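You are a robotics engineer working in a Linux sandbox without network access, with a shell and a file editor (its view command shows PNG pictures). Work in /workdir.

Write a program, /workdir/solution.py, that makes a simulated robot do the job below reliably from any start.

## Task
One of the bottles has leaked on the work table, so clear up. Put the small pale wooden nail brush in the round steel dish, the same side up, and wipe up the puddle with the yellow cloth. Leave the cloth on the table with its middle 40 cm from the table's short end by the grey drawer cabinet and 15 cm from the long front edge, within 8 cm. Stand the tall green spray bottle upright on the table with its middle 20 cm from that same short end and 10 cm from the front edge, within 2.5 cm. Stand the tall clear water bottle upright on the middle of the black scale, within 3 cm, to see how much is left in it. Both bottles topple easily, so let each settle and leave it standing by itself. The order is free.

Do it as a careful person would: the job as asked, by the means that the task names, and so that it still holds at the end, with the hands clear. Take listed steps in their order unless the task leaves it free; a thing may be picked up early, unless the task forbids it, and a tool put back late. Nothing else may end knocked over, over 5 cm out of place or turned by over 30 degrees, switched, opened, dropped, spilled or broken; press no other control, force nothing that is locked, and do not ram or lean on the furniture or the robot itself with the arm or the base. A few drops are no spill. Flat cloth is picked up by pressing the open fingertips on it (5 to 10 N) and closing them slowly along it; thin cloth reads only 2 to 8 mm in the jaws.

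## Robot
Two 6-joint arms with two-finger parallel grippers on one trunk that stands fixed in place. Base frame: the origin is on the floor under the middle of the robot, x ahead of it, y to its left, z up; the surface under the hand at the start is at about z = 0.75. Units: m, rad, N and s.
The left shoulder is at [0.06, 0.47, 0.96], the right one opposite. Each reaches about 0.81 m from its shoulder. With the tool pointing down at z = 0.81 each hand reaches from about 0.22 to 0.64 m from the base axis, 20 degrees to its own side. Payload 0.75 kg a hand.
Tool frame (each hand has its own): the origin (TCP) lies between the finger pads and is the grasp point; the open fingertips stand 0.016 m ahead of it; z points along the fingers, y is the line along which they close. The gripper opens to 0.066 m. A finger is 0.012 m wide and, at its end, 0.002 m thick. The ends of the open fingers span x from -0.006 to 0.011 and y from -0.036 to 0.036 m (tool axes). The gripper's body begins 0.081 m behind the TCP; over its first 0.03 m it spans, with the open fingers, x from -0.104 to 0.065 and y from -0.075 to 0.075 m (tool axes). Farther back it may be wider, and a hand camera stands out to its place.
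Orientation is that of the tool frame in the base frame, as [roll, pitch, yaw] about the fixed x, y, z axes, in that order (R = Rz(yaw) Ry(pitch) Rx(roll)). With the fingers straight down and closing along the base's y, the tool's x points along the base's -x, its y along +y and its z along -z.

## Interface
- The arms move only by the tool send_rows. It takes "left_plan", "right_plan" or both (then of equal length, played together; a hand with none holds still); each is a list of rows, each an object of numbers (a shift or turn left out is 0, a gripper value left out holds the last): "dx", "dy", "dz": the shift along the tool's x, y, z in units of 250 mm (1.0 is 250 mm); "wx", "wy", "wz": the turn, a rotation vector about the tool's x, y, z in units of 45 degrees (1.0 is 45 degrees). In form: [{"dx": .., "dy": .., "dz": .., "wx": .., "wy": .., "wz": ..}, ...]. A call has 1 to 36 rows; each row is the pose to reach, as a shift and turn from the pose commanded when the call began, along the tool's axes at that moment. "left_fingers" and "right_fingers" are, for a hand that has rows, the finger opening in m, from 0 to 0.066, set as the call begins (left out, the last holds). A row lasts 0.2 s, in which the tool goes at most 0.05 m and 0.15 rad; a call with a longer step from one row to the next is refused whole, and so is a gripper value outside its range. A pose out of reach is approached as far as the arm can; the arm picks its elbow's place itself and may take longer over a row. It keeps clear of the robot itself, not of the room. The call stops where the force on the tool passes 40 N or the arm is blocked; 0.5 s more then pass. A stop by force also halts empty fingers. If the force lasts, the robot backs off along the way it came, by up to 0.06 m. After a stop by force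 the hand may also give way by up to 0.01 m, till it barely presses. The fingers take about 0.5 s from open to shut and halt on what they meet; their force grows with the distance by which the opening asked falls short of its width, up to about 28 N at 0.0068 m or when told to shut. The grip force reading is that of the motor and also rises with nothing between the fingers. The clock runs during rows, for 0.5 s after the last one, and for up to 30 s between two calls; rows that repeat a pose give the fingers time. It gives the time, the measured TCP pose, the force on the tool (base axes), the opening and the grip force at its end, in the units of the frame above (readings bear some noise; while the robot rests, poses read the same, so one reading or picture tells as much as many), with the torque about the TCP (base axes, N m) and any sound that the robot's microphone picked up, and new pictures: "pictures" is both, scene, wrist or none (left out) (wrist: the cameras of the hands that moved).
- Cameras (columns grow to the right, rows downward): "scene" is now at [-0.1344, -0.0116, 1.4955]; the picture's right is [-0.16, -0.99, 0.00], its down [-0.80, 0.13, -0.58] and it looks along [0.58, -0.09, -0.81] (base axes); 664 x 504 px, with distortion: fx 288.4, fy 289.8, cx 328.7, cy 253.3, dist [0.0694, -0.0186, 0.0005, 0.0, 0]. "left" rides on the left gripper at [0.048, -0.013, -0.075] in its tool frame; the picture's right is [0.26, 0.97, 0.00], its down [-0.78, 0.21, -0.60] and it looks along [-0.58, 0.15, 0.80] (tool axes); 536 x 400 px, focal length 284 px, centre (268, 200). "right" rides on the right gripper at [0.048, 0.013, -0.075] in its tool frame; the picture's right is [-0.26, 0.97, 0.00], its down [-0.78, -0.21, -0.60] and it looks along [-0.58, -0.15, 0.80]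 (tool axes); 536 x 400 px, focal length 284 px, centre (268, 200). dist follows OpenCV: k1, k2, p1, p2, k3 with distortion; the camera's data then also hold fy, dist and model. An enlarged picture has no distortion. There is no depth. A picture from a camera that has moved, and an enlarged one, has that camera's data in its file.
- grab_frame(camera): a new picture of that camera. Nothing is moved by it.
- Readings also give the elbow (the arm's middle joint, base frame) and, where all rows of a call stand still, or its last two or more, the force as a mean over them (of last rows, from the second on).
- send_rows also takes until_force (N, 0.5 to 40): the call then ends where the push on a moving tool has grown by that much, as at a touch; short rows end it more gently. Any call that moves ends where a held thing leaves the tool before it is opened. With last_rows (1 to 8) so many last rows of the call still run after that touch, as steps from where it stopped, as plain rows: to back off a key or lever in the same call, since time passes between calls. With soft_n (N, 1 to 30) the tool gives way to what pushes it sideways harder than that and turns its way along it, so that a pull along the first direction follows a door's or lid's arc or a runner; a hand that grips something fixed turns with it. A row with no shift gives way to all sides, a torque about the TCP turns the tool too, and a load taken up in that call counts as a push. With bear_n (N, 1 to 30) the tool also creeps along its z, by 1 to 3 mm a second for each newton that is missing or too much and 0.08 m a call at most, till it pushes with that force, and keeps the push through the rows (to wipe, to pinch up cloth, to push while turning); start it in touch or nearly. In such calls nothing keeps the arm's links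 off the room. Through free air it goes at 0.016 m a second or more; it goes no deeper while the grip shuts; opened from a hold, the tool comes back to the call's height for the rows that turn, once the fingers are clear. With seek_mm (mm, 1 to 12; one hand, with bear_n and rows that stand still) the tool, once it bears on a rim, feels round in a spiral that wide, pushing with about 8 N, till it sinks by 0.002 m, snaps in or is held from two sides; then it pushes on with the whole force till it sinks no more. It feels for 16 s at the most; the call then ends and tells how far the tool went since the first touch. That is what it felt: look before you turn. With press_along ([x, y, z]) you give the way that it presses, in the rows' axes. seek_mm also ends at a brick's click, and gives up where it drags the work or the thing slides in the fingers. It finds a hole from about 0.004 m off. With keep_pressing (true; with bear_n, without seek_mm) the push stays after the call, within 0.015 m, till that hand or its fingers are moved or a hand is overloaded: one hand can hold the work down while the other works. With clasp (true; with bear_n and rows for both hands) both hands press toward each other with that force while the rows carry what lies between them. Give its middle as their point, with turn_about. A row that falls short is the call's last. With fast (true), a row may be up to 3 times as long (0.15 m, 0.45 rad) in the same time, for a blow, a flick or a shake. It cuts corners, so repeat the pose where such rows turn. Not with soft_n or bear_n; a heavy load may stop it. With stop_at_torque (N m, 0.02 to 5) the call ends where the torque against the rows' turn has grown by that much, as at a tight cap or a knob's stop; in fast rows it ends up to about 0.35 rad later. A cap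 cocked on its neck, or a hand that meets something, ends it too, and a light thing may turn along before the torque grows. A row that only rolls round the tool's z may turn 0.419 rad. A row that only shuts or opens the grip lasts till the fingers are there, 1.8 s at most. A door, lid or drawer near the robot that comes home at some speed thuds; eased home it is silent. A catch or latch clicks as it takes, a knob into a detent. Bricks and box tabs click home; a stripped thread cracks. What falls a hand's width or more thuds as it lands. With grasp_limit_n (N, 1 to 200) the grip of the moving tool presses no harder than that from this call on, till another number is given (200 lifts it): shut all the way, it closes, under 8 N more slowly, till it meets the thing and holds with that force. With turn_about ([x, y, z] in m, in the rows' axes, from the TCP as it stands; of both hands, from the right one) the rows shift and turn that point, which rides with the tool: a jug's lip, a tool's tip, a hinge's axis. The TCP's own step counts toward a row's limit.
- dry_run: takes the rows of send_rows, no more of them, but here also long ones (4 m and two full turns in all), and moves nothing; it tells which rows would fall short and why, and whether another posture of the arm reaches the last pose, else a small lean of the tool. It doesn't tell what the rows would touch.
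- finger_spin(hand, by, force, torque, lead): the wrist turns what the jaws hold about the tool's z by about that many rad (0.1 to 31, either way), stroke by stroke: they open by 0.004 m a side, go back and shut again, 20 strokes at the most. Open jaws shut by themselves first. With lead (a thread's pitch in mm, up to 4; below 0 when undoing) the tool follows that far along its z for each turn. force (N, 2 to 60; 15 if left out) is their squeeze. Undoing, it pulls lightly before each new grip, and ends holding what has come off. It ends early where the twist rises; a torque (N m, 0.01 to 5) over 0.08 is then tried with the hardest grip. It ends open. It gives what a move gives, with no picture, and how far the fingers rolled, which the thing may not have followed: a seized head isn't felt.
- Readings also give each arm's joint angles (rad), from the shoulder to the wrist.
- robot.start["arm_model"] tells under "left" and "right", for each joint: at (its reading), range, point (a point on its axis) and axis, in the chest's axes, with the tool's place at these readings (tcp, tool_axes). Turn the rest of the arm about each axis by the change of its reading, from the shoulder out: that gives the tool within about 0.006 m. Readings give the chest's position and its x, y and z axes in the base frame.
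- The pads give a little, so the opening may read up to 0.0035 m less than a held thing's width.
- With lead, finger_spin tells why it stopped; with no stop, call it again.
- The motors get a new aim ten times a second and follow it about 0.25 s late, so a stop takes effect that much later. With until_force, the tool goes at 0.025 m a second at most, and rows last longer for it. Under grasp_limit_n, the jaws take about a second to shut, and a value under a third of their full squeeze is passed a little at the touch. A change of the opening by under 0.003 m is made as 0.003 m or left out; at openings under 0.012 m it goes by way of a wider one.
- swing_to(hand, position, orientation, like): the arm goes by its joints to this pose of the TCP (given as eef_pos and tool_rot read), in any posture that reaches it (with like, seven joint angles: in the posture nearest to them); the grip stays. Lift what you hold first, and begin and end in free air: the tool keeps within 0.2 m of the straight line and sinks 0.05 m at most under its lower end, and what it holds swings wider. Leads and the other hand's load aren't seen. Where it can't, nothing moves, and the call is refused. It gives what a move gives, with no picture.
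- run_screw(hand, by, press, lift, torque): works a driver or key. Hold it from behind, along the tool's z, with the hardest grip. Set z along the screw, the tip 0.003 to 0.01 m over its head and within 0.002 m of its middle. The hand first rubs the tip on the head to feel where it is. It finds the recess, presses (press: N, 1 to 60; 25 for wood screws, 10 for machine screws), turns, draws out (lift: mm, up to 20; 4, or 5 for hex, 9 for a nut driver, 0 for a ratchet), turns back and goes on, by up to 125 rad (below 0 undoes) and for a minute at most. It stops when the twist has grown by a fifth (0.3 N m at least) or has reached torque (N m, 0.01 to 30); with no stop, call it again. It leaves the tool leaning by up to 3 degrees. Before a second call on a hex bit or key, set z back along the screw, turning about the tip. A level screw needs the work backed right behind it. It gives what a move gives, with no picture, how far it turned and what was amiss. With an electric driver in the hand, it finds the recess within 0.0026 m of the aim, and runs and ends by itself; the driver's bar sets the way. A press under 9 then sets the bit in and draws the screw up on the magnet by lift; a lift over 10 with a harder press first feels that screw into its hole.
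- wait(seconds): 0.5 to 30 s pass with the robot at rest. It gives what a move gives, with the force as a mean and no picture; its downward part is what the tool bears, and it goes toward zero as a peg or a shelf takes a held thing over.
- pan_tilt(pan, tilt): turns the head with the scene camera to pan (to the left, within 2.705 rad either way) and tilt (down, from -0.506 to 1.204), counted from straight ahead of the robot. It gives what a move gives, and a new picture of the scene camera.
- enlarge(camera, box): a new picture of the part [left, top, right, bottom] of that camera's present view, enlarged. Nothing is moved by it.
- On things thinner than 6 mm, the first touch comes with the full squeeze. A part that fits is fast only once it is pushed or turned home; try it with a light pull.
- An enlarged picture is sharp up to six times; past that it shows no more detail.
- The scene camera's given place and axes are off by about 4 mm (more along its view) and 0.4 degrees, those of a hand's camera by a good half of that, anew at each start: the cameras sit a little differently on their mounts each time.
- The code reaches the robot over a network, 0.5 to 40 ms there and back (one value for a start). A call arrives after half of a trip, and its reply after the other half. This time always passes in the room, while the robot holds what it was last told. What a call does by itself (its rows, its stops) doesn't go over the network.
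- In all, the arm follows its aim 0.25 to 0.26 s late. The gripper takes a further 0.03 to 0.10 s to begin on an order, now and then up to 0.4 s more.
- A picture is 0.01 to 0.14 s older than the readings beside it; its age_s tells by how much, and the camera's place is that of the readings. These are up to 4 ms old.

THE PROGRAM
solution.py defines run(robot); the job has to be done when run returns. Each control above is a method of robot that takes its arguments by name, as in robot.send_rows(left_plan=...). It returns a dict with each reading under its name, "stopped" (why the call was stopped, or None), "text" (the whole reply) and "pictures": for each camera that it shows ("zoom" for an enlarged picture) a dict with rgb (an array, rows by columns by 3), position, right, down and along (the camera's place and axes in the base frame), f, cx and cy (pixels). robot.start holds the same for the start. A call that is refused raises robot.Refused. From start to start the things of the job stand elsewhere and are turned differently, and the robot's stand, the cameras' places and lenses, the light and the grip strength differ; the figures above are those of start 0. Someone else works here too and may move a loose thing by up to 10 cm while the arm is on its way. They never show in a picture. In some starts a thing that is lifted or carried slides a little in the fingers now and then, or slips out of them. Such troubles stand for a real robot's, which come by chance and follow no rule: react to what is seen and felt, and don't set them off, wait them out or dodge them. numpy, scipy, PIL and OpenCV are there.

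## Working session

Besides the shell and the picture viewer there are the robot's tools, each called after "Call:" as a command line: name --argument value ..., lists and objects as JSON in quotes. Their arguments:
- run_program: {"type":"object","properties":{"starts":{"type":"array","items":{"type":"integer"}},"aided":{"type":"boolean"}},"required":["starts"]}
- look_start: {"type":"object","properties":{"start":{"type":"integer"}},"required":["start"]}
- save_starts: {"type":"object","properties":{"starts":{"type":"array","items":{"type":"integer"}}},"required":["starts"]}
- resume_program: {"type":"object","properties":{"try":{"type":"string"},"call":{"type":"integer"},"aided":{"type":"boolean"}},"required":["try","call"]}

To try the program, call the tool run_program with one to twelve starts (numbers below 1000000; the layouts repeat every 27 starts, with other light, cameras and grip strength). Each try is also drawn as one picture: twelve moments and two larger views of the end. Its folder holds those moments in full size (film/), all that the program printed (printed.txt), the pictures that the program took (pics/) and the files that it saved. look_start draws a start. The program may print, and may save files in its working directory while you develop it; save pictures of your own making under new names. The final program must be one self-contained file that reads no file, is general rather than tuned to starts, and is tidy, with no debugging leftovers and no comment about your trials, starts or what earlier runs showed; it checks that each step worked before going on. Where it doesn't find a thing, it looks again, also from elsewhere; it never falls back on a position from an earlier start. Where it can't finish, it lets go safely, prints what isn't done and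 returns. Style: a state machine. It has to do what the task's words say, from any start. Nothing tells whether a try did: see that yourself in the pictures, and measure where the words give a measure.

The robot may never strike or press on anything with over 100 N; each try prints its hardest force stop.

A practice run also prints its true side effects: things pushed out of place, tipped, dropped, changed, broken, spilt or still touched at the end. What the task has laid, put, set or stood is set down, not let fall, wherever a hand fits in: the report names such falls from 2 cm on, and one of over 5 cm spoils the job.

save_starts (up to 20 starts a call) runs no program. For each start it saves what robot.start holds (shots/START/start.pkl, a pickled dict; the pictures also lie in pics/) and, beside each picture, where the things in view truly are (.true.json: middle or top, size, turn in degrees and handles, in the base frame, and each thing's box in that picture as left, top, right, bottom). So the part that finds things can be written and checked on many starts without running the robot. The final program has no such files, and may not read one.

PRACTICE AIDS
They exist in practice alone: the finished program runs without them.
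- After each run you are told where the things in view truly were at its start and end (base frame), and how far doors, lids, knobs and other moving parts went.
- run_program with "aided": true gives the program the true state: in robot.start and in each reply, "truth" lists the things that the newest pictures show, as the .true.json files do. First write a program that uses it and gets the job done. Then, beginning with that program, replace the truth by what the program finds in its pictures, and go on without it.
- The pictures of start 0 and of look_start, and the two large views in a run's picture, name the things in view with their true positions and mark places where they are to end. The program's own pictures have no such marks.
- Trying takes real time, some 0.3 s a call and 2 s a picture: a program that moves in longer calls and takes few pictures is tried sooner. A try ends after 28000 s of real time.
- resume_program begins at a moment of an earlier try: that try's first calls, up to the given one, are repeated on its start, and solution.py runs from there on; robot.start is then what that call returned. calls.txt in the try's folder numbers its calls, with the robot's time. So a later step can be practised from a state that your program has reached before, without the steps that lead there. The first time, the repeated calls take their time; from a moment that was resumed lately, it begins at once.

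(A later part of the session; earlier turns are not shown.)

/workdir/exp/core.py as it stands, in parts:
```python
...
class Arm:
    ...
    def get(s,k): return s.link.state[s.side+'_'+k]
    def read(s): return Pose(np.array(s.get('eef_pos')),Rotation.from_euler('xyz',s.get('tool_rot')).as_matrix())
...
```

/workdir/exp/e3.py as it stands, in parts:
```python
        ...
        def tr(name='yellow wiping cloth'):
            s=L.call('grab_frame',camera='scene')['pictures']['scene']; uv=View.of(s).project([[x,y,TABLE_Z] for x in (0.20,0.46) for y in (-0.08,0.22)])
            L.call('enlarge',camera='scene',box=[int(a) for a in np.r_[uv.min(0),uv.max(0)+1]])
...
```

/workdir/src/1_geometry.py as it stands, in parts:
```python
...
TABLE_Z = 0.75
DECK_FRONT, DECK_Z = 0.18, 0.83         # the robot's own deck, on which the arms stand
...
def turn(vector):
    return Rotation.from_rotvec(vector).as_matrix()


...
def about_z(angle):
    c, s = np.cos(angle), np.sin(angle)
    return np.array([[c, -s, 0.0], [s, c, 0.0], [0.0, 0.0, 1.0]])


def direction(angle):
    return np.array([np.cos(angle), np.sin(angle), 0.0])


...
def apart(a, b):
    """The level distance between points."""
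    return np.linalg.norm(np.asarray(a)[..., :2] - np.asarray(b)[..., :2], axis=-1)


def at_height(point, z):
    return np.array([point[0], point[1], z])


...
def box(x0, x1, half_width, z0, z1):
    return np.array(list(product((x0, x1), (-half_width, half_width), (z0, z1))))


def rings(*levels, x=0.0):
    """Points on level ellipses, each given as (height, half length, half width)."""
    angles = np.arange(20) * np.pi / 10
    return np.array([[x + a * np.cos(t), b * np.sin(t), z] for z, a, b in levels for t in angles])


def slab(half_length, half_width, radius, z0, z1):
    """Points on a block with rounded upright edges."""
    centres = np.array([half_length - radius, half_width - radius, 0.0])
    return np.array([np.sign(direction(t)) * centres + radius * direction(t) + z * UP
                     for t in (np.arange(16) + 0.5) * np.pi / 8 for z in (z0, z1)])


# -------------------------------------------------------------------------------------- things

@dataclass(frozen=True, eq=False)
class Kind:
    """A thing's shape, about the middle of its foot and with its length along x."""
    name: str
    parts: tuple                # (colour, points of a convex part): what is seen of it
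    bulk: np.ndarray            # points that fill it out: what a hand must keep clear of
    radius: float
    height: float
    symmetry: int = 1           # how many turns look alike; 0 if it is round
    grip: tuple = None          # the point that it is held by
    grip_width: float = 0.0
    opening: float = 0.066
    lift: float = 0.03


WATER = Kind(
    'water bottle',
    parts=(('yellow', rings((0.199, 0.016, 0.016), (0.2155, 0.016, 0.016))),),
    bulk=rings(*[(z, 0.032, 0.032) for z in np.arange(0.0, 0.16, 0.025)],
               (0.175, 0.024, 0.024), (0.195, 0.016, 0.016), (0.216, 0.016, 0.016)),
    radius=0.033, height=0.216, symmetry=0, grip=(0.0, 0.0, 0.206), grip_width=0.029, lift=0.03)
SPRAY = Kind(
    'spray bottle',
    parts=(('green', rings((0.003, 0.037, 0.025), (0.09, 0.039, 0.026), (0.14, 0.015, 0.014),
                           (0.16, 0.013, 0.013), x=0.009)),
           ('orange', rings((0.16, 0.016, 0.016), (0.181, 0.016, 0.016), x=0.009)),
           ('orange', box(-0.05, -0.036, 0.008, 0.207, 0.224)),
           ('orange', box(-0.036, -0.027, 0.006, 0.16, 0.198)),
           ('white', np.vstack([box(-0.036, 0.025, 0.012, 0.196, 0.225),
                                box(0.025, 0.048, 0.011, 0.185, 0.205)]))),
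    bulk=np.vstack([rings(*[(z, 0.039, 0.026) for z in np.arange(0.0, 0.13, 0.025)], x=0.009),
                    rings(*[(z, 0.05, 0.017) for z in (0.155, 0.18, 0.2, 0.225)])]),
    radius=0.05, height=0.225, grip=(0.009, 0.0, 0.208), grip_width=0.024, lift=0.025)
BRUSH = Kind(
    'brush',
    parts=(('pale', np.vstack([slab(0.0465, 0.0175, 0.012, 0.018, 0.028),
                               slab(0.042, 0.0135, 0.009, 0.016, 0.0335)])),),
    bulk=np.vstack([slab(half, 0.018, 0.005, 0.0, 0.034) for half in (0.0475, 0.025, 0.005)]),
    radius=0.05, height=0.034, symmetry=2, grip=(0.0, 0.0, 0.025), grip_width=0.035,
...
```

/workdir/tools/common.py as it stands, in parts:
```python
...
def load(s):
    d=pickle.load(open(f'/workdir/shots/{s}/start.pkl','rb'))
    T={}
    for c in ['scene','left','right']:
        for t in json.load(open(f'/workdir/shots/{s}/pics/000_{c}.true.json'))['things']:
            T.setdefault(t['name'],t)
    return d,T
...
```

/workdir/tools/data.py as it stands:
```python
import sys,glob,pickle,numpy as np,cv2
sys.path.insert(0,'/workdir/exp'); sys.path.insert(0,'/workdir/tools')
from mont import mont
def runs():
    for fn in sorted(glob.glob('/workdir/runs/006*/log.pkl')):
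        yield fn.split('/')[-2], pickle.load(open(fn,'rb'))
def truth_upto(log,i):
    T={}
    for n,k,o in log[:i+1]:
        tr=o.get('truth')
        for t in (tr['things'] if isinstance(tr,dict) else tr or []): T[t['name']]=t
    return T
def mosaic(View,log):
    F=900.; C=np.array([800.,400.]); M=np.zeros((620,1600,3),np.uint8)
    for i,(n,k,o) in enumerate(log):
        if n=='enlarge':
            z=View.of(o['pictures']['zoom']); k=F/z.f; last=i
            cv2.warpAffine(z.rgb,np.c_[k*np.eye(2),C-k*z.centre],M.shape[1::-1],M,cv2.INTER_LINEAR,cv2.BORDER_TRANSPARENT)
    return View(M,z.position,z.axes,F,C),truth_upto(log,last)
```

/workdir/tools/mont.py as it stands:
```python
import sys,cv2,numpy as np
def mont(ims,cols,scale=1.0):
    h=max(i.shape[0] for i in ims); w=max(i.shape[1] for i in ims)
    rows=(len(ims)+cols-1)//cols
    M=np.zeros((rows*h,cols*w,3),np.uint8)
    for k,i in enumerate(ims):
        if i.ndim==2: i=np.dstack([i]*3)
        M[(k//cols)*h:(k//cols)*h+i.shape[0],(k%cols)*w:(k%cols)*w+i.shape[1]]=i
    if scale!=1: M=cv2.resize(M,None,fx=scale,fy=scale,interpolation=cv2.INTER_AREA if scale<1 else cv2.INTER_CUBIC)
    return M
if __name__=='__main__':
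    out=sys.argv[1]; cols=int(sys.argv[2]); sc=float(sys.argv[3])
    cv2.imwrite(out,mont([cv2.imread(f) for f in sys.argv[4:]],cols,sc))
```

View /workdir/v/a.png

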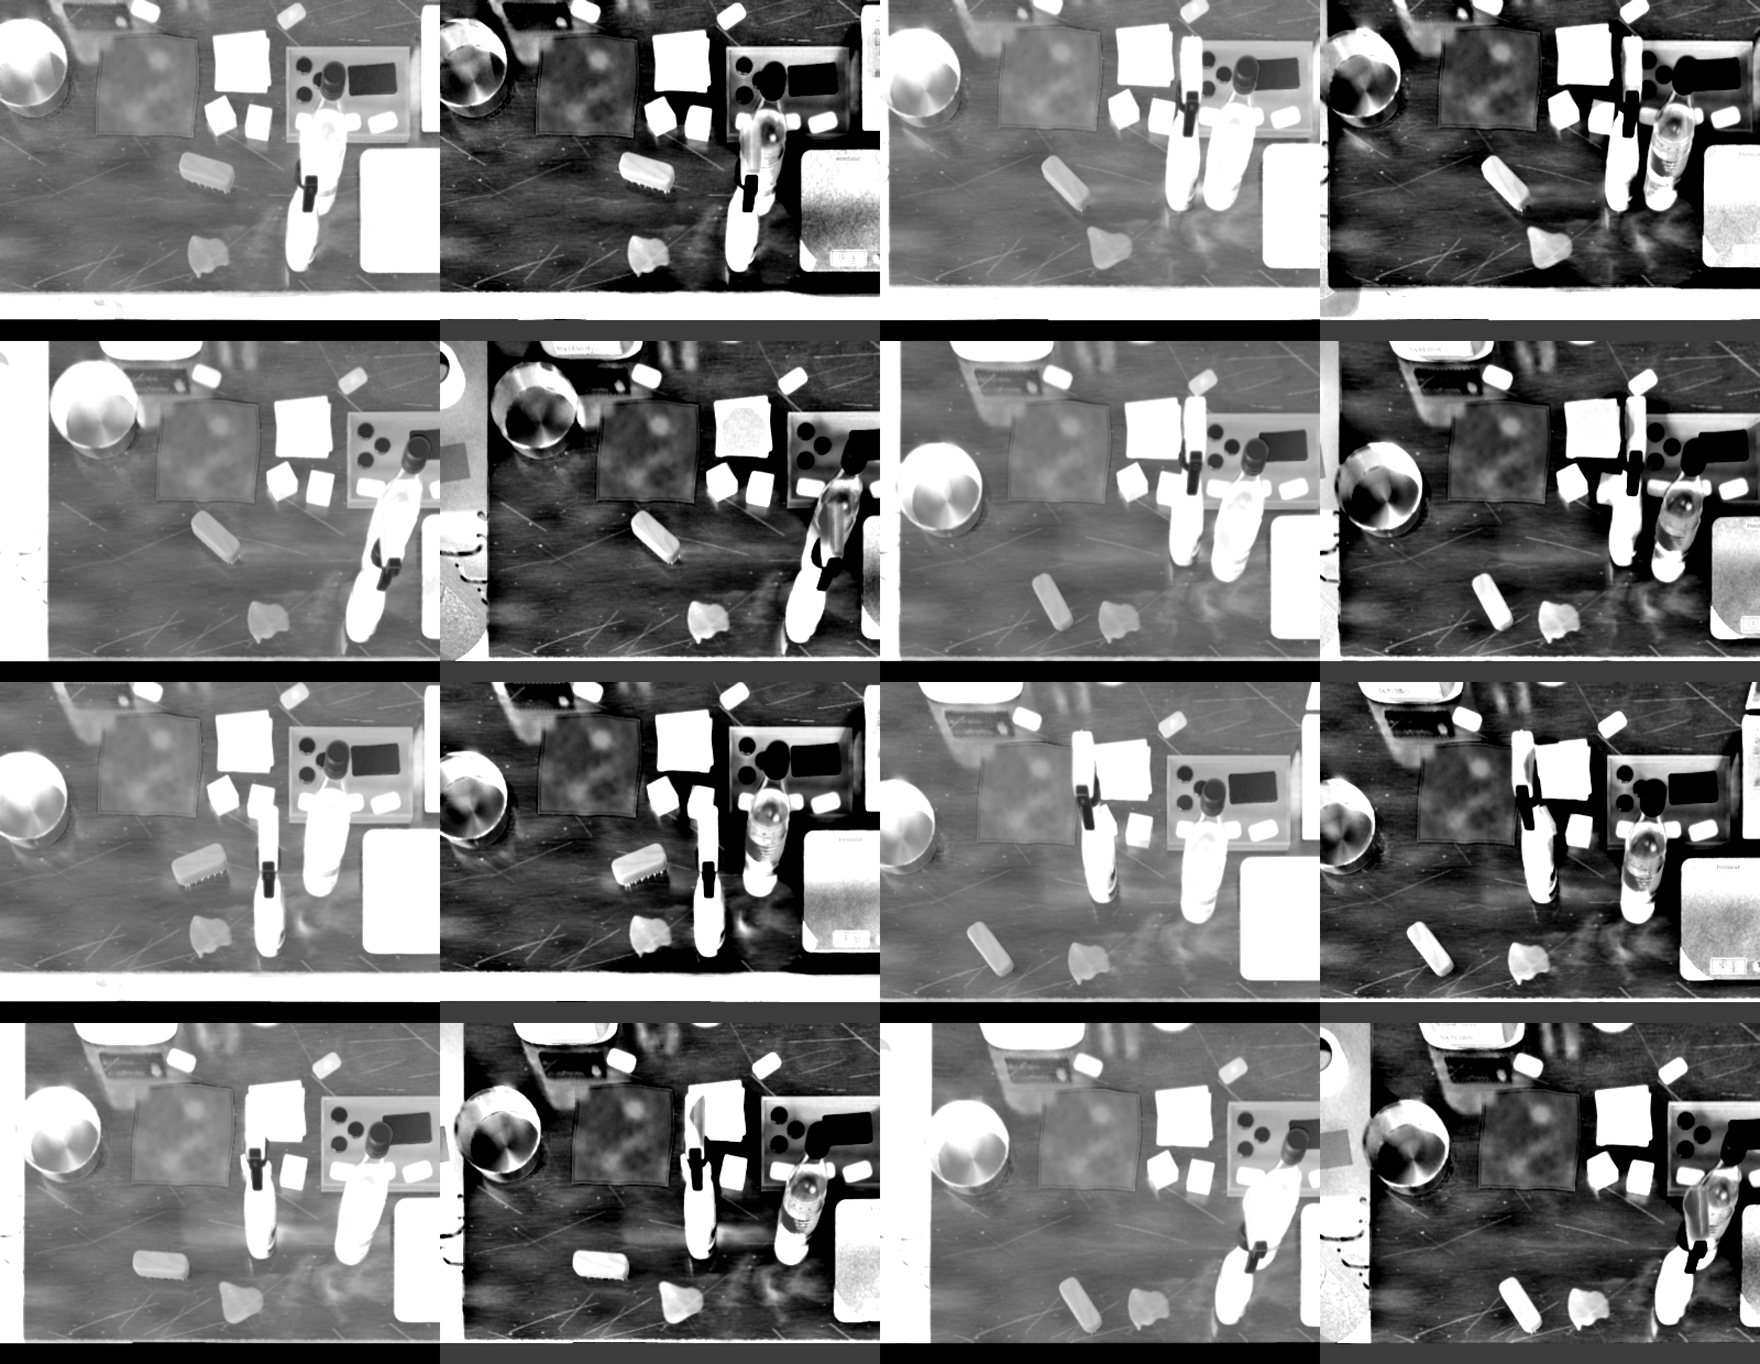

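View /workdir/v/b.png

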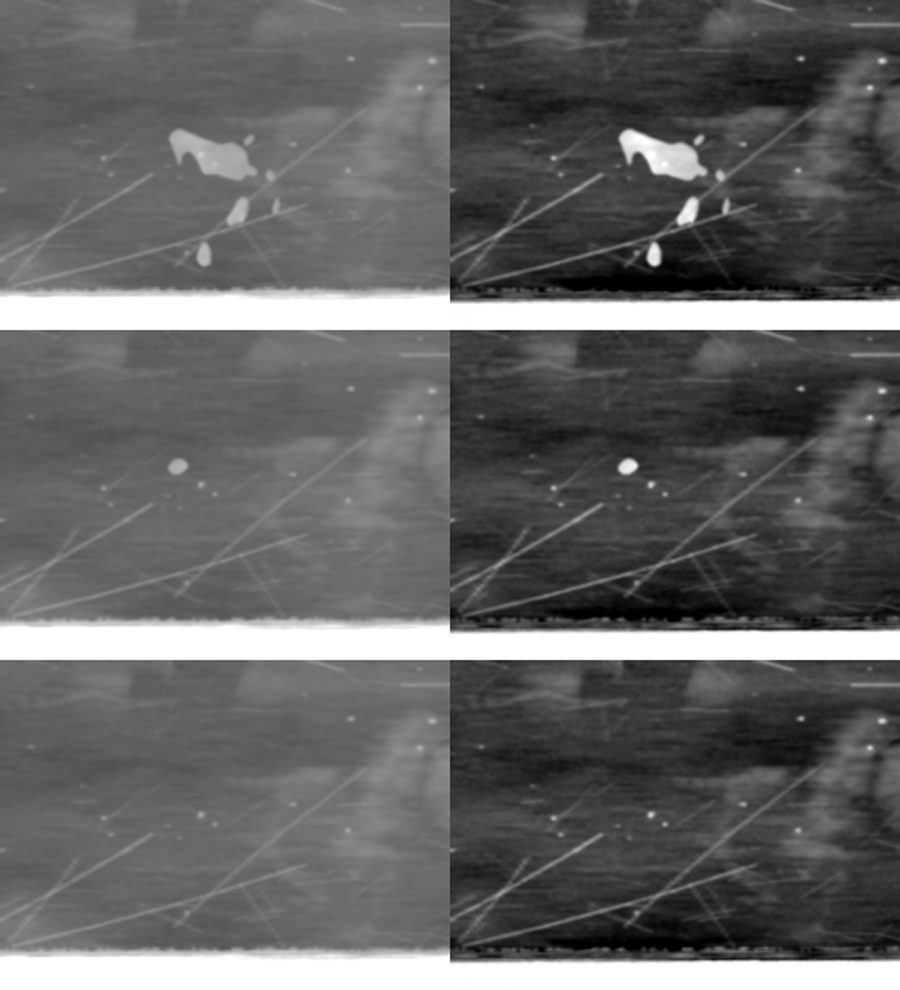

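```bash
cd /workdir; python - <<'E'
g=open('src/1_geometry.py').read()
a=g.index('# -------------------------------------------------------------------------------------- things')
g=g[:a]+'''# -------------------------------------------------------------------------------------- things

@dataclass(frozen=True, eq=False)
class Kind:
    """A thing's shape, about the middle of its foot and with its length along x."""
    name: str
    parts: tuple                # (colour, points of a convex part): what is seen of it
    bulk: np.ndarray            # points all over it: what others must keep clear of
    half_size: tuple            # of its outline from above: length, width
    symmetry: int = 1           # how many turns look alike; 0 if it is round
    grip: tuple = None          # the point that it is held by
    grip_width: float = 0.0
    opening: float = 0.066      # of the fingers, to go round it
    lift: float = 0.0           # of its foot over the table while it is carried
    seat: float = 0.0           # the height at which it bears another thing


WATER = Kind(
    'water bottle',
    parts=(('yellow', rings((0.2, 0.016, 0.016), (0.2135, 0.016, 0.016))),),
    bulk=rings(*[(z, 0.032, 0.032) for z in np.arange(0.0, 0.16, 0.025)],
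               (0.175, 0.024, 0.024), (0.195, 0.016, 0.016), (0.216, 0.016, 0.016)),
    half_size=(0.033, 0.033), symmetry=0, grip=(0.0, 0.0, 0.205), grip_width=0.029, lift=0.036)
SPRAY = Kind(
    'spray bottle',
    parts=(('green', rings((0.003, 0.037, 0.025), (0.09, 0.039, 0.026), (0.14, 0.015, 0.014),
                           (0.16, 0.013, 0.013), x=0.009)),
           ('orange', rings((0.16, 0.016, 0.016), (0.181, 0.016, 0.016), x=0.009)),
           ('orange', box(-0.05, -0.036, 0.008, 0.207, 0.224)),
           ('orange', box(-0.036, -0.027, 0.006, 0.16, 0.198)),
           ('white', np.vstack([box(-0.036, 0.025, 0.012, 0.196, 0.225),
                                box(0.025, 0.048, 0.011, 0.185, 0.205)]))),
    bulk=np.vstack([rings(*[(z, 0.039, 0.026) for z in np.arange(0.0, 0.13, 0.025)], x=0.009),
                    rings(*[(z, 0.05, 0.017) for z in (0.155, 0.18, 0.2, 0.225)])]),
    half_size=(0.05, 0.026), grip=(0.009, 0.0, 0.207), grip_width=0.024, lift=0.022)
BRUSH = Kind(
    'brush',
    parts=(('pale', np.vstack([slab(0.0465, 0.0175, 0.012, 0.02, 0.029),
                               slab(0.042, 0.0135, 0.009, 0.018, 0.034)])),),
    bulk=np.vstack([slab(half, 0.018, 0.005, 0.0, 0.034) for half in (0.0475, 0.025, 0.005)]),
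    half_size=(0.048, 0.018), symmetry=2, grip=(0.0, 0.0, 0.025), grip_width=0.035,
    opening=0.056, lift=0.06)
SCALE = Kind(
    'scale',
    parts=(('black', slab(0.108, 0.083, 0.015, 0.015, 0.018)),),
    bulk=np.array(list(product(np.linspace(-0.11, 0.11, 9), np.linspace(-0.085, 0.085, 7), [0.018]))),
    half_size=(0.11, 0.085), symmetry=2, seat=0.018)
DISH = Kind(
    'dish',
    parts=(),
    bulk=rings((0.0, 0.062, 0.062), (0.042, 0.075, 0.075)),
    half_size=(0.075, 0.075), symmetry=0, seat=0.014)
CLOTH = Kind(
    'cloth',
    parts=(),
    bulk=np.zeros((0, 3)),
    half_size=(0.07, 0.07), symmetry=0, grip=(0.0, 0.0, 0.018), lift=0.15)
DISH_RIM = 0.042
PAN_OFFSET = 0.012              # from the scale's middle toward its pan's, away from the display


@dataclass(frozen=True)
class Thing:
    kind: Kind
    foot: np.ndarray
    yaw: float = 0.0

    def placed(self, points):
        return self.foot + np.asarray(points) @ about_z(self.yaw).T

    @property
    def bulk(self):
        return self.placed(self.kind.bulk)

    def gaps(self, points):
        """How far points lie outside its outline, seen from above."""
        length, width = self.kind.half_size
        x, y, _ = ((points - self.foot) @ about_z(self.yaw)).T
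        return np.hypot(np.maximum(np.abs(x) - length + width, 0.0), y) - width


@dataclass(frozen=True)
class Table:
    """The table's frame: its front corner by the cabinet, and the way from there to its back."""
    corner: np.ndarray
    inward: float

    def spot(self, from_end, from_front):
        return self.corner + about_z(self.inward) @ [from_front, -from_end, 0.0]

    def from_front(self, points):
        return (points - self.corner) @ direction(self.inward)


'''
open('src/1_geometry.py','w').write(g)
E
cat > src/2_vision.py <<'E'
# -------------------------------------------------------------------------------------- vision

# hue in degrees, saturation and value, each from and to
COLOURS = {
    'yellow': ((49, 70), (135, 255), (90, 255)),
    'orange': ((26, 49), (135, 255), (110, 255)),
    'green': ((115, 175), (90, 255), (30, 255)),
    'white': ((-30, 330), (0, 70), (135, 255)),
    'pale': ((31, 110), (18, 108), (125, 255)),
    'cloth': ((50, 80), (85, 190), (70, 255)),
    'black': ((120, 290), (0, 140), (1, 70)),
    'reddish': ((-30, 30), (35, 255), (1, 255)),
    'wood': ((-12, 27), (95, 255), (65, 255)),
}


class Grid:
    """A level raster over the table: rows run toward the robot, columns to its right."""
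    FAR, NEAR, LEFT, RIGHT = 0.82, 0.12, 0.60, -0.56

    def __init__(self, cell):
        self.cell = cell
        self.shape = (round((self.FAR - self.NEAR) / cell), round((self.LEFT - self.RIGHT) / cell))

    def points(self, rows, columns, z=TABLE_Z):
        x, y = self.FAR - self.cell * np.asarray(rows), self.LEFT - self.cell * np.asarray(columns)
        return np.stack([x, y, np.full_like(x, z)], axis=-1)

    def plane(self, z=TABLE_Z):
        return self.points(*np.indices(self.shape), z)


FINE, COARSE = Grid(0.001), Grid(0.002)


class View:
    """A picture without distortion, and where it was taken from. Black stands for hidden."""

    def __init__(self, rgb, position, axes, focal, centre):
        self.rgb, self.position, self.axes, self.focal, self.centre = rgb, position, axes, focal, centre
        self.masks = {}

    @staticmethod
    def of(picture):
        return View(np.maximum(picture['rgb'], 1), np.array(picture['position']),
                    np.array([picture['right'], picture['down'], picture['along']]),
                    picture['f'], np.array([picture['cx'], picture['cy']]) - 0.5)

    @staticmethod
    def joined(tiles, focal=900.0, size=(1700, 700)):
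        """One view out of enlarged parts of the head camera's, without the robot's deck."""
        centre = np.array([size[0] / 2, size[1] * 0.68])
        rgb = np.zeros((size[1], size[0], 3), np.uint8)
        for tile in tiles:
            scale = focal / tile.focal
            cv2.warpAffine(tile.rgb, np.c_[scale * np.eye(2), centre - scale * tile.centre], size,
                           rgb, cv2.INTER_LINEAR, cv2.BORDER_TRANSPARENT)
        view = View(rgb, tiles[0].position, tiles[0].axes, focal, centre)
        rgb[view.on_plane(np.indices(size).T, DECK_Z)[..., 0] < DECK_FRONT + 0.004] = 0
        return view

    def moved(self, rotation, shift):
        return View(self.rgb, self.position + shift, self.axes @ rotation.T, self.focal, self.centre)

    def without(self, things):
        rgb = self.rgb.copy()
        for thing in things:
            hull = self.outline(thing.bulk)
            cv2.fillConvexPoly(rgb, hull, (0, 0, 0), cv2.LINE_8, 4)
            cv2.polylines(rgb, [hull], True, (0, 0, 0), 7, cv2.LINE_8, 4)
        return View(rgb, self.position, self.axes, self.focal, self.centre)

    def project(self, points):
        q = (np.asarray(points) - self.position) @ self.axes.T
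        return self.centre + self.focal * q[..., :2] / np.maximum(q[..., 2:], 0.01)

    def outline(self, points):
        """The hull of some points, in sixteenths of a pixel."""
        return cv2.convexHull(np.int32(16 * np.clip(self.project(points), -1500, 2000)))[:, 0]

    def on_plane(self, pixels, z):
        rays = (np.asarray(pixels, float) - self.centre) / self.focal @ self.axes[:2] + self.axes[2]
        return self.position + rays * (z - self.position[2]) / np.minimum(rays[..., 2:], -0.01)

    def sample(self, image, points):
        return cv2.remap(image, self.project(points).astype(np.float32), None, cv2.INTER_LINEAR)

    @cached_property
    def shown(self):
        return cv2.erode(np.uint8(self.rgb.all(axis=2)), np.ones((5, 5)))

    @cached_property
    def smooth(self):
        return cv2.GaussianBlur(np.float32(self.rgb), (0, 0), 0.7)

    @cached_property
    def hsv(self):
        hsv = cv2.cvtColor(self.smooth, cv2.COLOR_RGB2HSV)
        hsv[..., 0] = (hsv[..., 0] + 30) % 360 - 30
        hsv[..., 1] *= 255
        return hsv

    def mask(self, colour, blur=0.0):
        if (colour, blur) not in self.masks:
            mask = cv2.inRange(self.hsv, *zip(*COLOURS[colour])) & self.shown
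            self.masks[colour, blur] = cv2.GaussianBlur(np.float32(mask), (0, 0), blur) if blur else mask
        return self.masks[colour, blur]

    @cached_property
    def grain(self):
        """Landmarks on the bare table top: their places and their descriptors."""
        plane = FINE.plane()
        grey = cv2.cvtColor(self.sample(self.rgb, plane), cv2.COLOR_RGB2GRAY)
        grey = cv2.createCLAHE(2.0, (12, 12)).apply(grey)
        bare = cv2.morphologyEx(self.sample(self.mask('reddish'), plane), cv2.MORPH_CLOSE, disc(7))
        marks, descriptors = cv2.SIFT_create(contrastThreshold=0.01).detectAndCompute(
            grey, cv2.erode(bare, disc(9)))
        columns, rows = np.array([mark.pt for mark in marks]).reshape(-1, 2).T
        return FINE.points(rows, columns), descriptors


def disc(size):
    return cv2.getStructuringElement(cv2.MORPH_ELLIPSE, (size, size))


def blobs(mask, thinnest):
    """A mask for each connected part of a mask, the largest first."""
    _, labels, stats, _ = cv2.connectedComponentsWithStats(
        cv2.morphologyEx(np.uint8(mask), cv2.MORPH_OPEN, disc(thinnest)))
    for label in 1 + np.argsort(-stats[1:, cv2.CC_STAT_AREA]):
        yield np.uint8(labels == label)


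def likeness(view, thing):
    """How well a thing's parts, drawn into the view, overlap the colours there: 0 to 1."""
    parts = sorted(((colour, thing.placed(points)) for colour, points in thing.kind.parts),
                   key=lambda part: -np.linalg.norm(part[1].mean(axis=0) - view.position))
    outlines = [(colour, view.outline(points)) for colour, points in parts]
    total = weight = 0.0
    for colour in dict(outlines):
        own = np.vstack([hull for c, hull in outlines if c == colour]) // 16
        low = np.clip(own.min(axis=0) - 12, 0, view.rgb.shape[1::-1])
        high = np.clip(own.max(axis=0) + 12, 0, view.rgb.shape[1::-1])
        if (high - low).min() < 16:
            continue
        drawn = np.zeros((high - low)[::-1], np.uint8)
        for c, hull in outlines:
            cv2.fillConvexPoly(drawn, np.int32(hull - 16 * low), int(c == colour), cv2.LINE_8, 4)
        window = np.s_[low[1]:high[1], low[0]:high[0]]
        seen = view.mask(colour, 1.5)[window]
        whole, area = np.count_nonzero(drawn), np.count_nonzero(drawn & view.shown[window])
        shared = float((drawn * seen).sum())
        total += np.sqrt(whole) * shared / (max(area, 0.6 * whole, 1) + float(seen.sum()) - shared)
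        weight += np.sqrt(whole)
    return total / max(weight, 1.0)


def fitted(view, guess):
    """The likeness and the thing, shifted and turned from a guess till it fits the view best."""
    steps = np.diag([0.008, 0.008, 0.15])[:3 if guess.kind.symmetry else 2]

    def varied(x):
        dx, dy, spin = x @ steps
        return Thing(guess.kind, guess.foot + [dx, dy, 0.0], guess.yaw + spin)

    x = np.zeros(len(steps))
    for size in (1.0, -0.4):
        simplex = x + size * np.vstack([0 * x, np.eye(len(x))])
        x = minimize(lambda v: -likeness(view, varied(v)), x, method='Nelder-Mead',
                     options={'initial_simplex': simplex, 'xatol': 0.03, 'fatol': 1.0}).x
    return likeness(view, varied(x)), varied(x)


def find_thing(view, kind, support=None):
    """The best fit of a kind of thing to the blobs of its first colour, or None.

    It stands on `support` where its place in the view allows that, else on the table."""
    colour, points = kind.parts[0]
    middle = (points.min(axis=0) + points.max(axis=0)) / 2
    yaws = np.arange(0.0, 2 * np.pi / kind.symmetry, np.pi / 8) if kind.symmetry else [0.0]
    guesses = []
    for blob in islice(blobs(view.mask(colour), 7), 10):
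        pixel = np.argwhere(blob).mean(axis=0)[::-1]
        floor = TABLE_Z + (support.kind.seat if support else 0.0)
        if support and support.gaps(view.on_plane(pixel, floor + middle[2])) > -0.01:
            floor = TABLE_Z
        spot = at_height(view.on_plane(pixel, floor + middle[2]), floor)
        guesses += [Thing(kind, spot - about_z(yaw) @ at_height(middle, 0.0), yaw) for yaw in yaws]
    guesses.sort(key=lambda guess: -likeness(view, guess))
    score, thing = max((fitted(view, guess) for guess in guesses[:4]),
                       key=lambda fit: fit[0], default=(0.0, None))
    trace('find', kind.name, score)
    return thing if score >= 0.5 else None


def find_dish(view):
    """The dish, by the circle of its rim, or None."""
    plane = COARSE.plane(TABLE_Z + DISH_RIM)
    top = cv2.GaussianBlur(view.sample(view.smooth, plane), (0, 0), 0.7)
    shown = np.float32(cv2.erode(view.sample(view.shown, plane), disc(5)))
    slope = cv2.Sobel(top, -1, 1, 0) + 1j * cv2.Sobel(top, -1, 0, 1)
    edges = shown * (slope ** 2).sum(axis=2) / ((np.abs(slope) ** 2).sum(axis=2) + 70.0 ** 2)
    radius = DISH.half_size[0] / COARSE.cell
    span = np.arange(-round(radius) - 4, round(radius) + 5)
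    offsets = span[None, :] + 1j * span[:, None]
    ring = np.exp(-0.5 * (np.abs(offsets) - radius) ** 2)
    ring /= ring.sum()
    rim = ring * np.exp(2j * np.angle(offsets))

    def summed(image, kernel):
        return cv2.filter2D(np.float32(image), -1, np.float32(kernel), borderType=cv2.BORDER_CONSTANT)

    score = (summed(edges.real, rim.real) + summed(edges.imag, rim.imag)) / np.maximum(summed(shown, ring), 0.7)
    row, column = np.unravel_index(score.argmax(), score.shape)
    trace('find', 'dish', score.max())
    return Thing(DISH, COARSE.points(row, column)) if score.max() >= 0.45 else None


def find_cloth(view):
    """The points of the table that the cloth covers, or None."""
    top = view.sample(view.mask('cloth'), COARSE.plane(TABLE_Z + 0.005))
    blob = next(blobs(cv2.morphologyEx(top, cv2.MORPH_CLOSE, disc(3)), 7), None)
    if blob is None or blob.sum() * COARSE.cell ** 2 < 0.003:
        return None
    return COARSE.points(*np.nonzero(blob))


def find_liquid(view):
    """The points of each wet spot, the largest first: sharply greyer than the wood around it."""
    plane = FINE.plane()
    greyness = view.sample(view.smooth[..., 2] / (view.smooth[..., 0] + 1), plane)
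    wood, shown = view.sample(view.mask('wood'), plane) > 0, view.sample(view.shown, plane) > 0
    if not wood.any():
        return []
    wet = (view.sample(view.mask('reddish'), plane) > 0) & (greyness > np.median(greyness[wood]) + 0.19)
    spots = []
    for blob in islice(blobs(wet, 6), 60):
        around = (cv2.dilate(blob, disc(11)) > cv2.dilate(blob, disc(5))) & shown
        if not around.any() or wood[around].mean() < 0.7:
            continue
        if np.median(greyness[blob > 0]) - np.median(greyness[around]) > 0.18:
            spots.append(FINE.points(*np.nonzero(blob)))
    return spots


def find_edge(view, inside, outward, length):
    """Where the table ends and the grey of the room begins, going from a point on the table in
    about the direction `outward`: a point on the edge and the direction square to it, or None."""
    red, blue = view.smooth[..., 0], view.smooth[..., 2]
    grey = np.float32((blue > 0.88 * red) & (blue > 50))
    reach = np.arange(0.0, 0.4, 0.001)[:, None, None]
    along = np.linspace(-length / 2, length / 2, 120)[None, :, None]
    angles = outward + np.radians(np.arange(-8.0, 8.1, 0.25))
    shares = np.array([view.sample(grey, inside + reach * direction(angle)
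                                   + along * direction(angle + np.pi / 2)).mean(axis=1) for angle in angles])
    rise = shares[:, 4:] - shares[:, :-4]
    trace('edge', rise.max())
    if rise.max() < 0.35:
        return None
    first = np.argmax(rise.max(axis=0) > 0.6 * rise.max())
    nearest = rise[:, first:first + 6]
    row, column = np.unravel_index(nearest.argmax(), nearest.shape)
    return inside + reach[first + column + 2].item() * direction(angles[row]), angles[row]


def uncovered(before, now):
    """Whether a place that something covered in one view is bare in a later one."""
    plane = COARSE.plane()
    covered = before.sample(before.shown & ~before.mask('reddish'), plane)
    blob = next(blobs(covered & now.sample(now.mask('wood'), plane), 5), None)
    trace('uncovered', 0 if blob is None else blob.sum() * COARSE.cell ** 2 * 1e4)
    return blob is not None and blob.sum() * COARSE.cell ** 2 > 0.0006


def locate_camera(view, chart):
    """A hand camera's view, moved so that it agrees with the head camera's, or None."""
    (seen, descriptors), (known, known_descriptors) = view.grain, chart.grain
    if min(len(seen), len(known)) < 25:
        return None
    pairs = np.array([(a.queryIdx, a.trainIdx)
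                      for a, b in cv2.BFMatcher().knnMatch(descriptors, known_descriptors, k=2)
                      if a.distance < 0.85 * b.distance], int).reshape(-1, 2)
    pairs = pairs[apart(seen[pairs[:, 0]], known[pairs[:, 1]]) < 0.07]
    if len(pairs) < 25:
        return None
    pixels, points = view.project(seen[pairs[:, 0]]), known[pairs[:, 1]]
    _, agree = cv2.findHomography(points[:, :2].copy(), pixels, cv2.RANSAC, 2.0)
    if agree is None or agree.sum() < 25:
        return None
    pixels, points = pixels[agree[:, 0] > 0], points[agree[:, 0] > 0]

    def misfit(x):
        return np.r_[(view.moved(turn(x[:3]), x[3:]).project(points) - pixels).ravel(),
                     x[:3] / 0.03, x[3:] / 0.005]

    x = least_squares(misfit, np.zeros(6), loss='soft_l1', f_scale=0.5).x
    trace('marks', len(points))
    if np.linalg.norm(x[:3]) > 0.17 or np.linalg.norm(x[3:]) > 0.03:
        return None
    return view.moved(turn(x[:3]), x[3:])


E
cat > tools/t_scene.py <<'E'
from data import *
import time
TR={}
def trace(*a): TR[a[0]]=a[-1]
exec(open('src/1_geometry.py').read()+open('src/2_vision.py').read())
np.set_printoptions(precision=1,suppress=True,linewidth=200)
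def draw(im,v,t,col=(255,0,255)):
    for c,p in t.kind.parts or [(0,t.kind.bulk)]: cv2.polylines(im,[v.outline(t.placed(p))],True,col,1,cv2.LINE_AA,4)
NAMES={WATER:'water bottle',SPRAY:'surface cleaner',BRUSH:'soot brush',SCALE:'kitchen scale',DISH:'dish'}
def chart_of(log):
    idx=[i for i,e in enumerate(log) if e[0]=='enlarge']
    return View.joined([View.of(log[i][2]['pictures']['zoom']) for i in idx]),truth_upto(log,idx[-1])
if __name__=='__main__':
  ims=[]
  for name,log in runs():
    v,T=chart_of(log); im=v.rgb[...,::-1].copy(); s=name[9:]; t0=time.time(); S=[]
    for k,n in NAMES.items():
        t=find_dish(v) if k is DISH else find_thing(v,k); tr=T[n]; c=np.array(tr.get('centre',tr.get('top'))); S.append(t)
        s+=' |%s %.2f %s'%(n[:3],TR['find'],(t.foot-c)[:2]*1e3)
        if k in(SPRAY,BRUSH): s+=' %.0f'%((np.degrees(t.yaw)-tr['yaw']+180/k.symmetry)%(360/k.symmetry)-180/k.symmetry)
        draw(im,v,t)
    c=find_cloth(v); s+=' |cl %s'%((c.mean(0)-T['yellow wiping cloth']['centre'])[:2]*1e3)
    d=np.array(T['water bottle']['centre'][:2])-[0.39,-0.18]
    e=find_edge(v,np.array([0.45,0.25,0.75]),np.pi/2,0.4); s+=' |end %.2f %.1f %.1f'%(TR['edge'],(e[0][1]-0.42-d[1])*1e3,np.degrees(e[1])-90)
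    print(s,'%.1fs'%(time.time()-t0),[(len(p),tuple(np.round((p.mean(0)[:2]-d)*1e3).astype(int).tolist())) for p in find_liquid(v.without(S))]); ims.append(im[150:620,350:1300])
  log=pickle.load(open('runs/009_start7/log.pkl','rb'))
  for i in (12,24,36): print([(len(p),np.round(p.mean(0)[:2]*1e3)) for p in find_liquid(View.of(log[i][2]['pictures']['zoom']))])
E
cat > tools/t_hand.py <<'E'
from t_scene import *
ims=[];ims2=[]
for name,log in runs():
    ch,T=chart_of(log); S={k:(find_dish(ch) if k is DISH else find_thing(ch,k)) for k in NAMES}; s=name[9:]; first=True
    d=np.array(T['water bottle']['centre'][:2])-[0.39,-0.18]
    for i,(n,kw,o) in enumerate(log[1:],1):
        for h in('left','right'):
            p=o.get('pictures',{}).get(h)
            if not p: continue
            v=View.of(p); x=locate_camera(v,ch); v=x or v
            s+=' |%d'%(TR['marks'] if x else 0); tcp=np.array(o[h+'_eef_pos'])
            if first:
                first=False; e=find_edge(v,np.array([0.42,0.27,0.75]),np.pi,0.16); s+=' front %.2f'%TR['edge']
                if e: s+=' %.1f %.1f'%((e[0][0]-0.22-d[0]-(S[WATER].foot[0]-0.39-d[0]))*1e3,np.degrees(e[1])-180)
                continue
            k=min((k for k in S if k is not SCALE),key=lambda k:apart(S[k].foot,tcp))
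            if apart(S[k].foot,tcp)>0.04: s+=' cloth'; continue
            if k is DISH: continue
            q,t=fitted(v,S[k])
            s+=' %s %.2f %s'%(k.name[:3],q,(t.foot-S[k].foot)[:2]*1e3)
            if k.symmetry: s+=' %.0f'%np.degrees(t.yaw-S[k].yaw)
    print(s)
E
python tools/t_scene.py; python tools/t_hand.py
```

```text
109 |wat 0.86 [-4.5  4.3] |sur 0.72 [-5.3  3.6] 1 |soo 0.88 [-3.9  5.7] 0 |kit 0.92 [-4.9  5. ] |dis 0.61 [-6.  4.] |cl [-8.8  2.8] |end 0.72 4.0 -0.2 0.5s [(3781, (287, 25)), (91, (714, 183))]
110 |wat 0.85 [ 3.2 11.8] |sur 0.71 [ 3.  11.4] 0 |soo 0.90 [ 9.  14.9] -1 |kit 0.91 [ 4.1 14.9] |dis 0.59 [11. 16.] |cl [ 4.5 12.2] |end 0.63 15.0 0.5 0.5s [(4047, (300, 36))]
111 |wat 0.83 [ 1.5 -4.4] |sur 0.72 [ 0.8 -6.5] -2 |soo 0.89 [ 2.5 -2.8] 0 |kit 0.90 [ 1.5 -5.6] |dis 0.66 [-2. -6.] |cl [-3.3 -6.9] |end 0.94 -6.0 0.0 0.6s [(3809, (292, 16)), (308, (251, -124)), (216, (717, 174))]
112 |wat 0.85 [-1.5  0.4] |sur 0.76 [-2.1 -1. ] 0 |soo 0.90 [ 3.2 -1.2] -1 |kit 0.91 [0.2 1.1] |dis 0.64 [-1. -5.] |cl [-4.3 -5. ] |end 0.63 -5.0 -0.2 0.6s [(3804, (293, 19)), (200, (715, 174))]
113 |wat 0.85 [-0.9 -0.8] |sur 0.72 [-2.4 -0.2] 1 |soo 0.90 [0.7 1.5] 3 |kit 0.91 [-1.8  0.3] |dis 0.67 [1. 2.] |cl [-3.9 -1.2] |end 0.50 1.0 0.0 0.5s [(3854, (291, 21))]
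114 |wat 0.83 [0.2 3.9] |sur 0.74 [-1.4  3.6] 1 |soo 0.91 [2.7 4.5] -1 |kit 0.91 [-0.2  4.8] |dis 0.68 [-1.  2.] |cl [-6.8  3.6] |end 0.51 1.0 -0.2 0.5s [(3826, (292, 24)), (216, (714, 178))]
115 |wat 0.81 [-2.1 -6.1] |sur 0.74 [-3.9 -6.9] 0 |soo 0.90 [-0.8 -7.4] -1 |kit 0.92 [-1.5 -6. ] |dis 0.64 [ -4. -12.] |cl [ -7.3 -11.7] |end 0.60 -12.0 -0.2 0.5s [(4024, (293, 15))]
116 |wat 0.72 [-10.7  -3.8] |sur 0.67 [-10.9  -4.2] -1 |soo 0.91 [-5.9 -4.9] -0 |kit 0.91 [-10.1  -2.5] |dis 0.66 [-12. -10.] |cl [-15.   -9.5] |end 0.76 -11.0 -0.2 0.5s [(3776, (283, 15)), (245, (248, -107)), (217, (706, 170))]
125 |wat 0.86 [ 3.  -3.1] |sur 0.73 [ 1.3 -2.7] -0 |soo 0.90 [ 5.3 -0.8] -1 |kit 0.92 [ 2.6 -3.7] |dis 0.62 [ 6. -3.] |cl [ 1.8 -5.3] |end 0.60 -4.0 -0.2 0.5s [(3476, (298, 17)), (196, (724, 173))]
127 |wat 0.86 [ 2.9 -1.5] |sur 0.73 [ 2.7 -1.1] 0 |soo 0.91 [4.4 0.7] 1 |kit 0.92 [ 2.3 -2.5] |dis 0.71 [ 6. -3.] |cl [ 1.1 -4.7] |end 0.57 -3.0 -0.8 0.5s [(3452, (298, 19)), (166, (723, 171)), (57, (856, 66))]
130 |wat 0.84 [-4.5  5. ] |sur 0.73 [-5.   1.4] 1 |soo 0.91 [1.1 1.8] 0 |kit 0.93 [-4.9  7.2] |dis 0.64 [-4. -4.] |cl [-11.8  24.3] |end 0.65 -3.0 -0.5 0.5s [(3234, (296, 22)), (189, (713, 176)), (41, (842, 67))]
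132 |wat 0.85 [-4.3 -5.2] |sur 0.73 [-6.3 -6.4] -0 |soo 0.88 [-4.7 -6.8] 1 |kit 0.91 [-4.5 -6.9] |dis 0.63 [ -8. -12.] |cl [ -9.5 -10.4] |end 0.76 -10.0 -0.2 0.5s [(3723, (287, 13)), (233, (708, 167))]
[(940, array([316.,  78.])), (150, array([279.,  61.])), (91, array([250.,  84.]))]
[(81, array([329., 102.]))]
[]
109 |150 front 0.92 3.5 -0.5 |0 bru 0.93 [6. 5.] -4 |0 cloth |0 |36 spr 0.53 [0.7 2.3] 5 |56 wat 0.88 [1.2 1.2]
110 |147 front 0.85 4.8 -0.5 |120 bru 0.93 [-2.5 -1.8] 2 |0 cloth |0 |44 spr 0.75 [-0.1  4.2] -2 |79 wat 0.83 [0.5 0.3]
111 |350 front 0.89 -81.5 0.0 |114 bru 0.93 [-2.2 -2.6] 0 |0 cloth |0 |350 spr 0.78 [1.1 1.2] 3 |217 wat 0.88 [ 1.2 -0.2]
112 |490 front 0.84 -77.5 0.0 |162 bru 0.94 [-1.8 -0.6] 2 |58 cloth |58 |120 spr 0.71 [ 2.4 -0.7] -1 |158 wat 0.86 [ 2.4 -0.8]
113 |419 front 0.94 2.9 -1.0 |35 bru 0.93 [-1.3 -0.1] -3 |56 cloth |38 |552 spr 0.69 [ 1.3 -0.3] -1 |63 wat 0.87 [ 1.  -0.2]
114 |383 front 0.79 5.9 1.2 |153 bru 0.92 [-2.6 -1.3] 2 |29 cloth |0 |308 spr 0.60 [ 1.1 -0.4] -2 |180 wat 0.88 [0.7 0.1]
115 |287 front 0.81 -75.9 0.5 |140 bru 0.95 [-0.2 -1.1] 0 |43 cloth |0 |260 spr 0.75 [ 2.4 -0.5] 0 |140 wat 0.87 [ 2.1 -0.1]
116 |472 front 0.77 -76.2 1.0 |191 bru 0.94 [-1.7 -1. ] 0 |72 cloth |0 |305 spr 0.73 [2.  0.1] 0 |176 wat 0.82 [1.6 0.2]
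125 |309 front 0.69 5.0 -1.0 |123 bru 0.94 [-1.9 -0.6] 2 |74 cloth |0 |226 spr 0.56 [2.7 0.1] 1 |159 wat 0.89 [1.6 0.6]
127 |269 front 0.71 5.1 -0.8 |151 bru 0.93 [-0.5 -1.2] -1 |66 cloth |0 |348 spr 0.61 [0.2 0.2] -0 |128 wat 0.85 [0.9 0.3]
130 |381 front 0.77 9.5 -0.5 |130 cloth |0 |376 spr 0.67 [2.9 0.8] 1 |142 wat 0.77 [1.7 0.2]
132 |286 front 0.80 2.3 -1.0 |0 cloth |0 |85 spr 0.65 [ 3.6 -0.3] 0 |92 wat 0.88 [ 2.1 -1.1]
```

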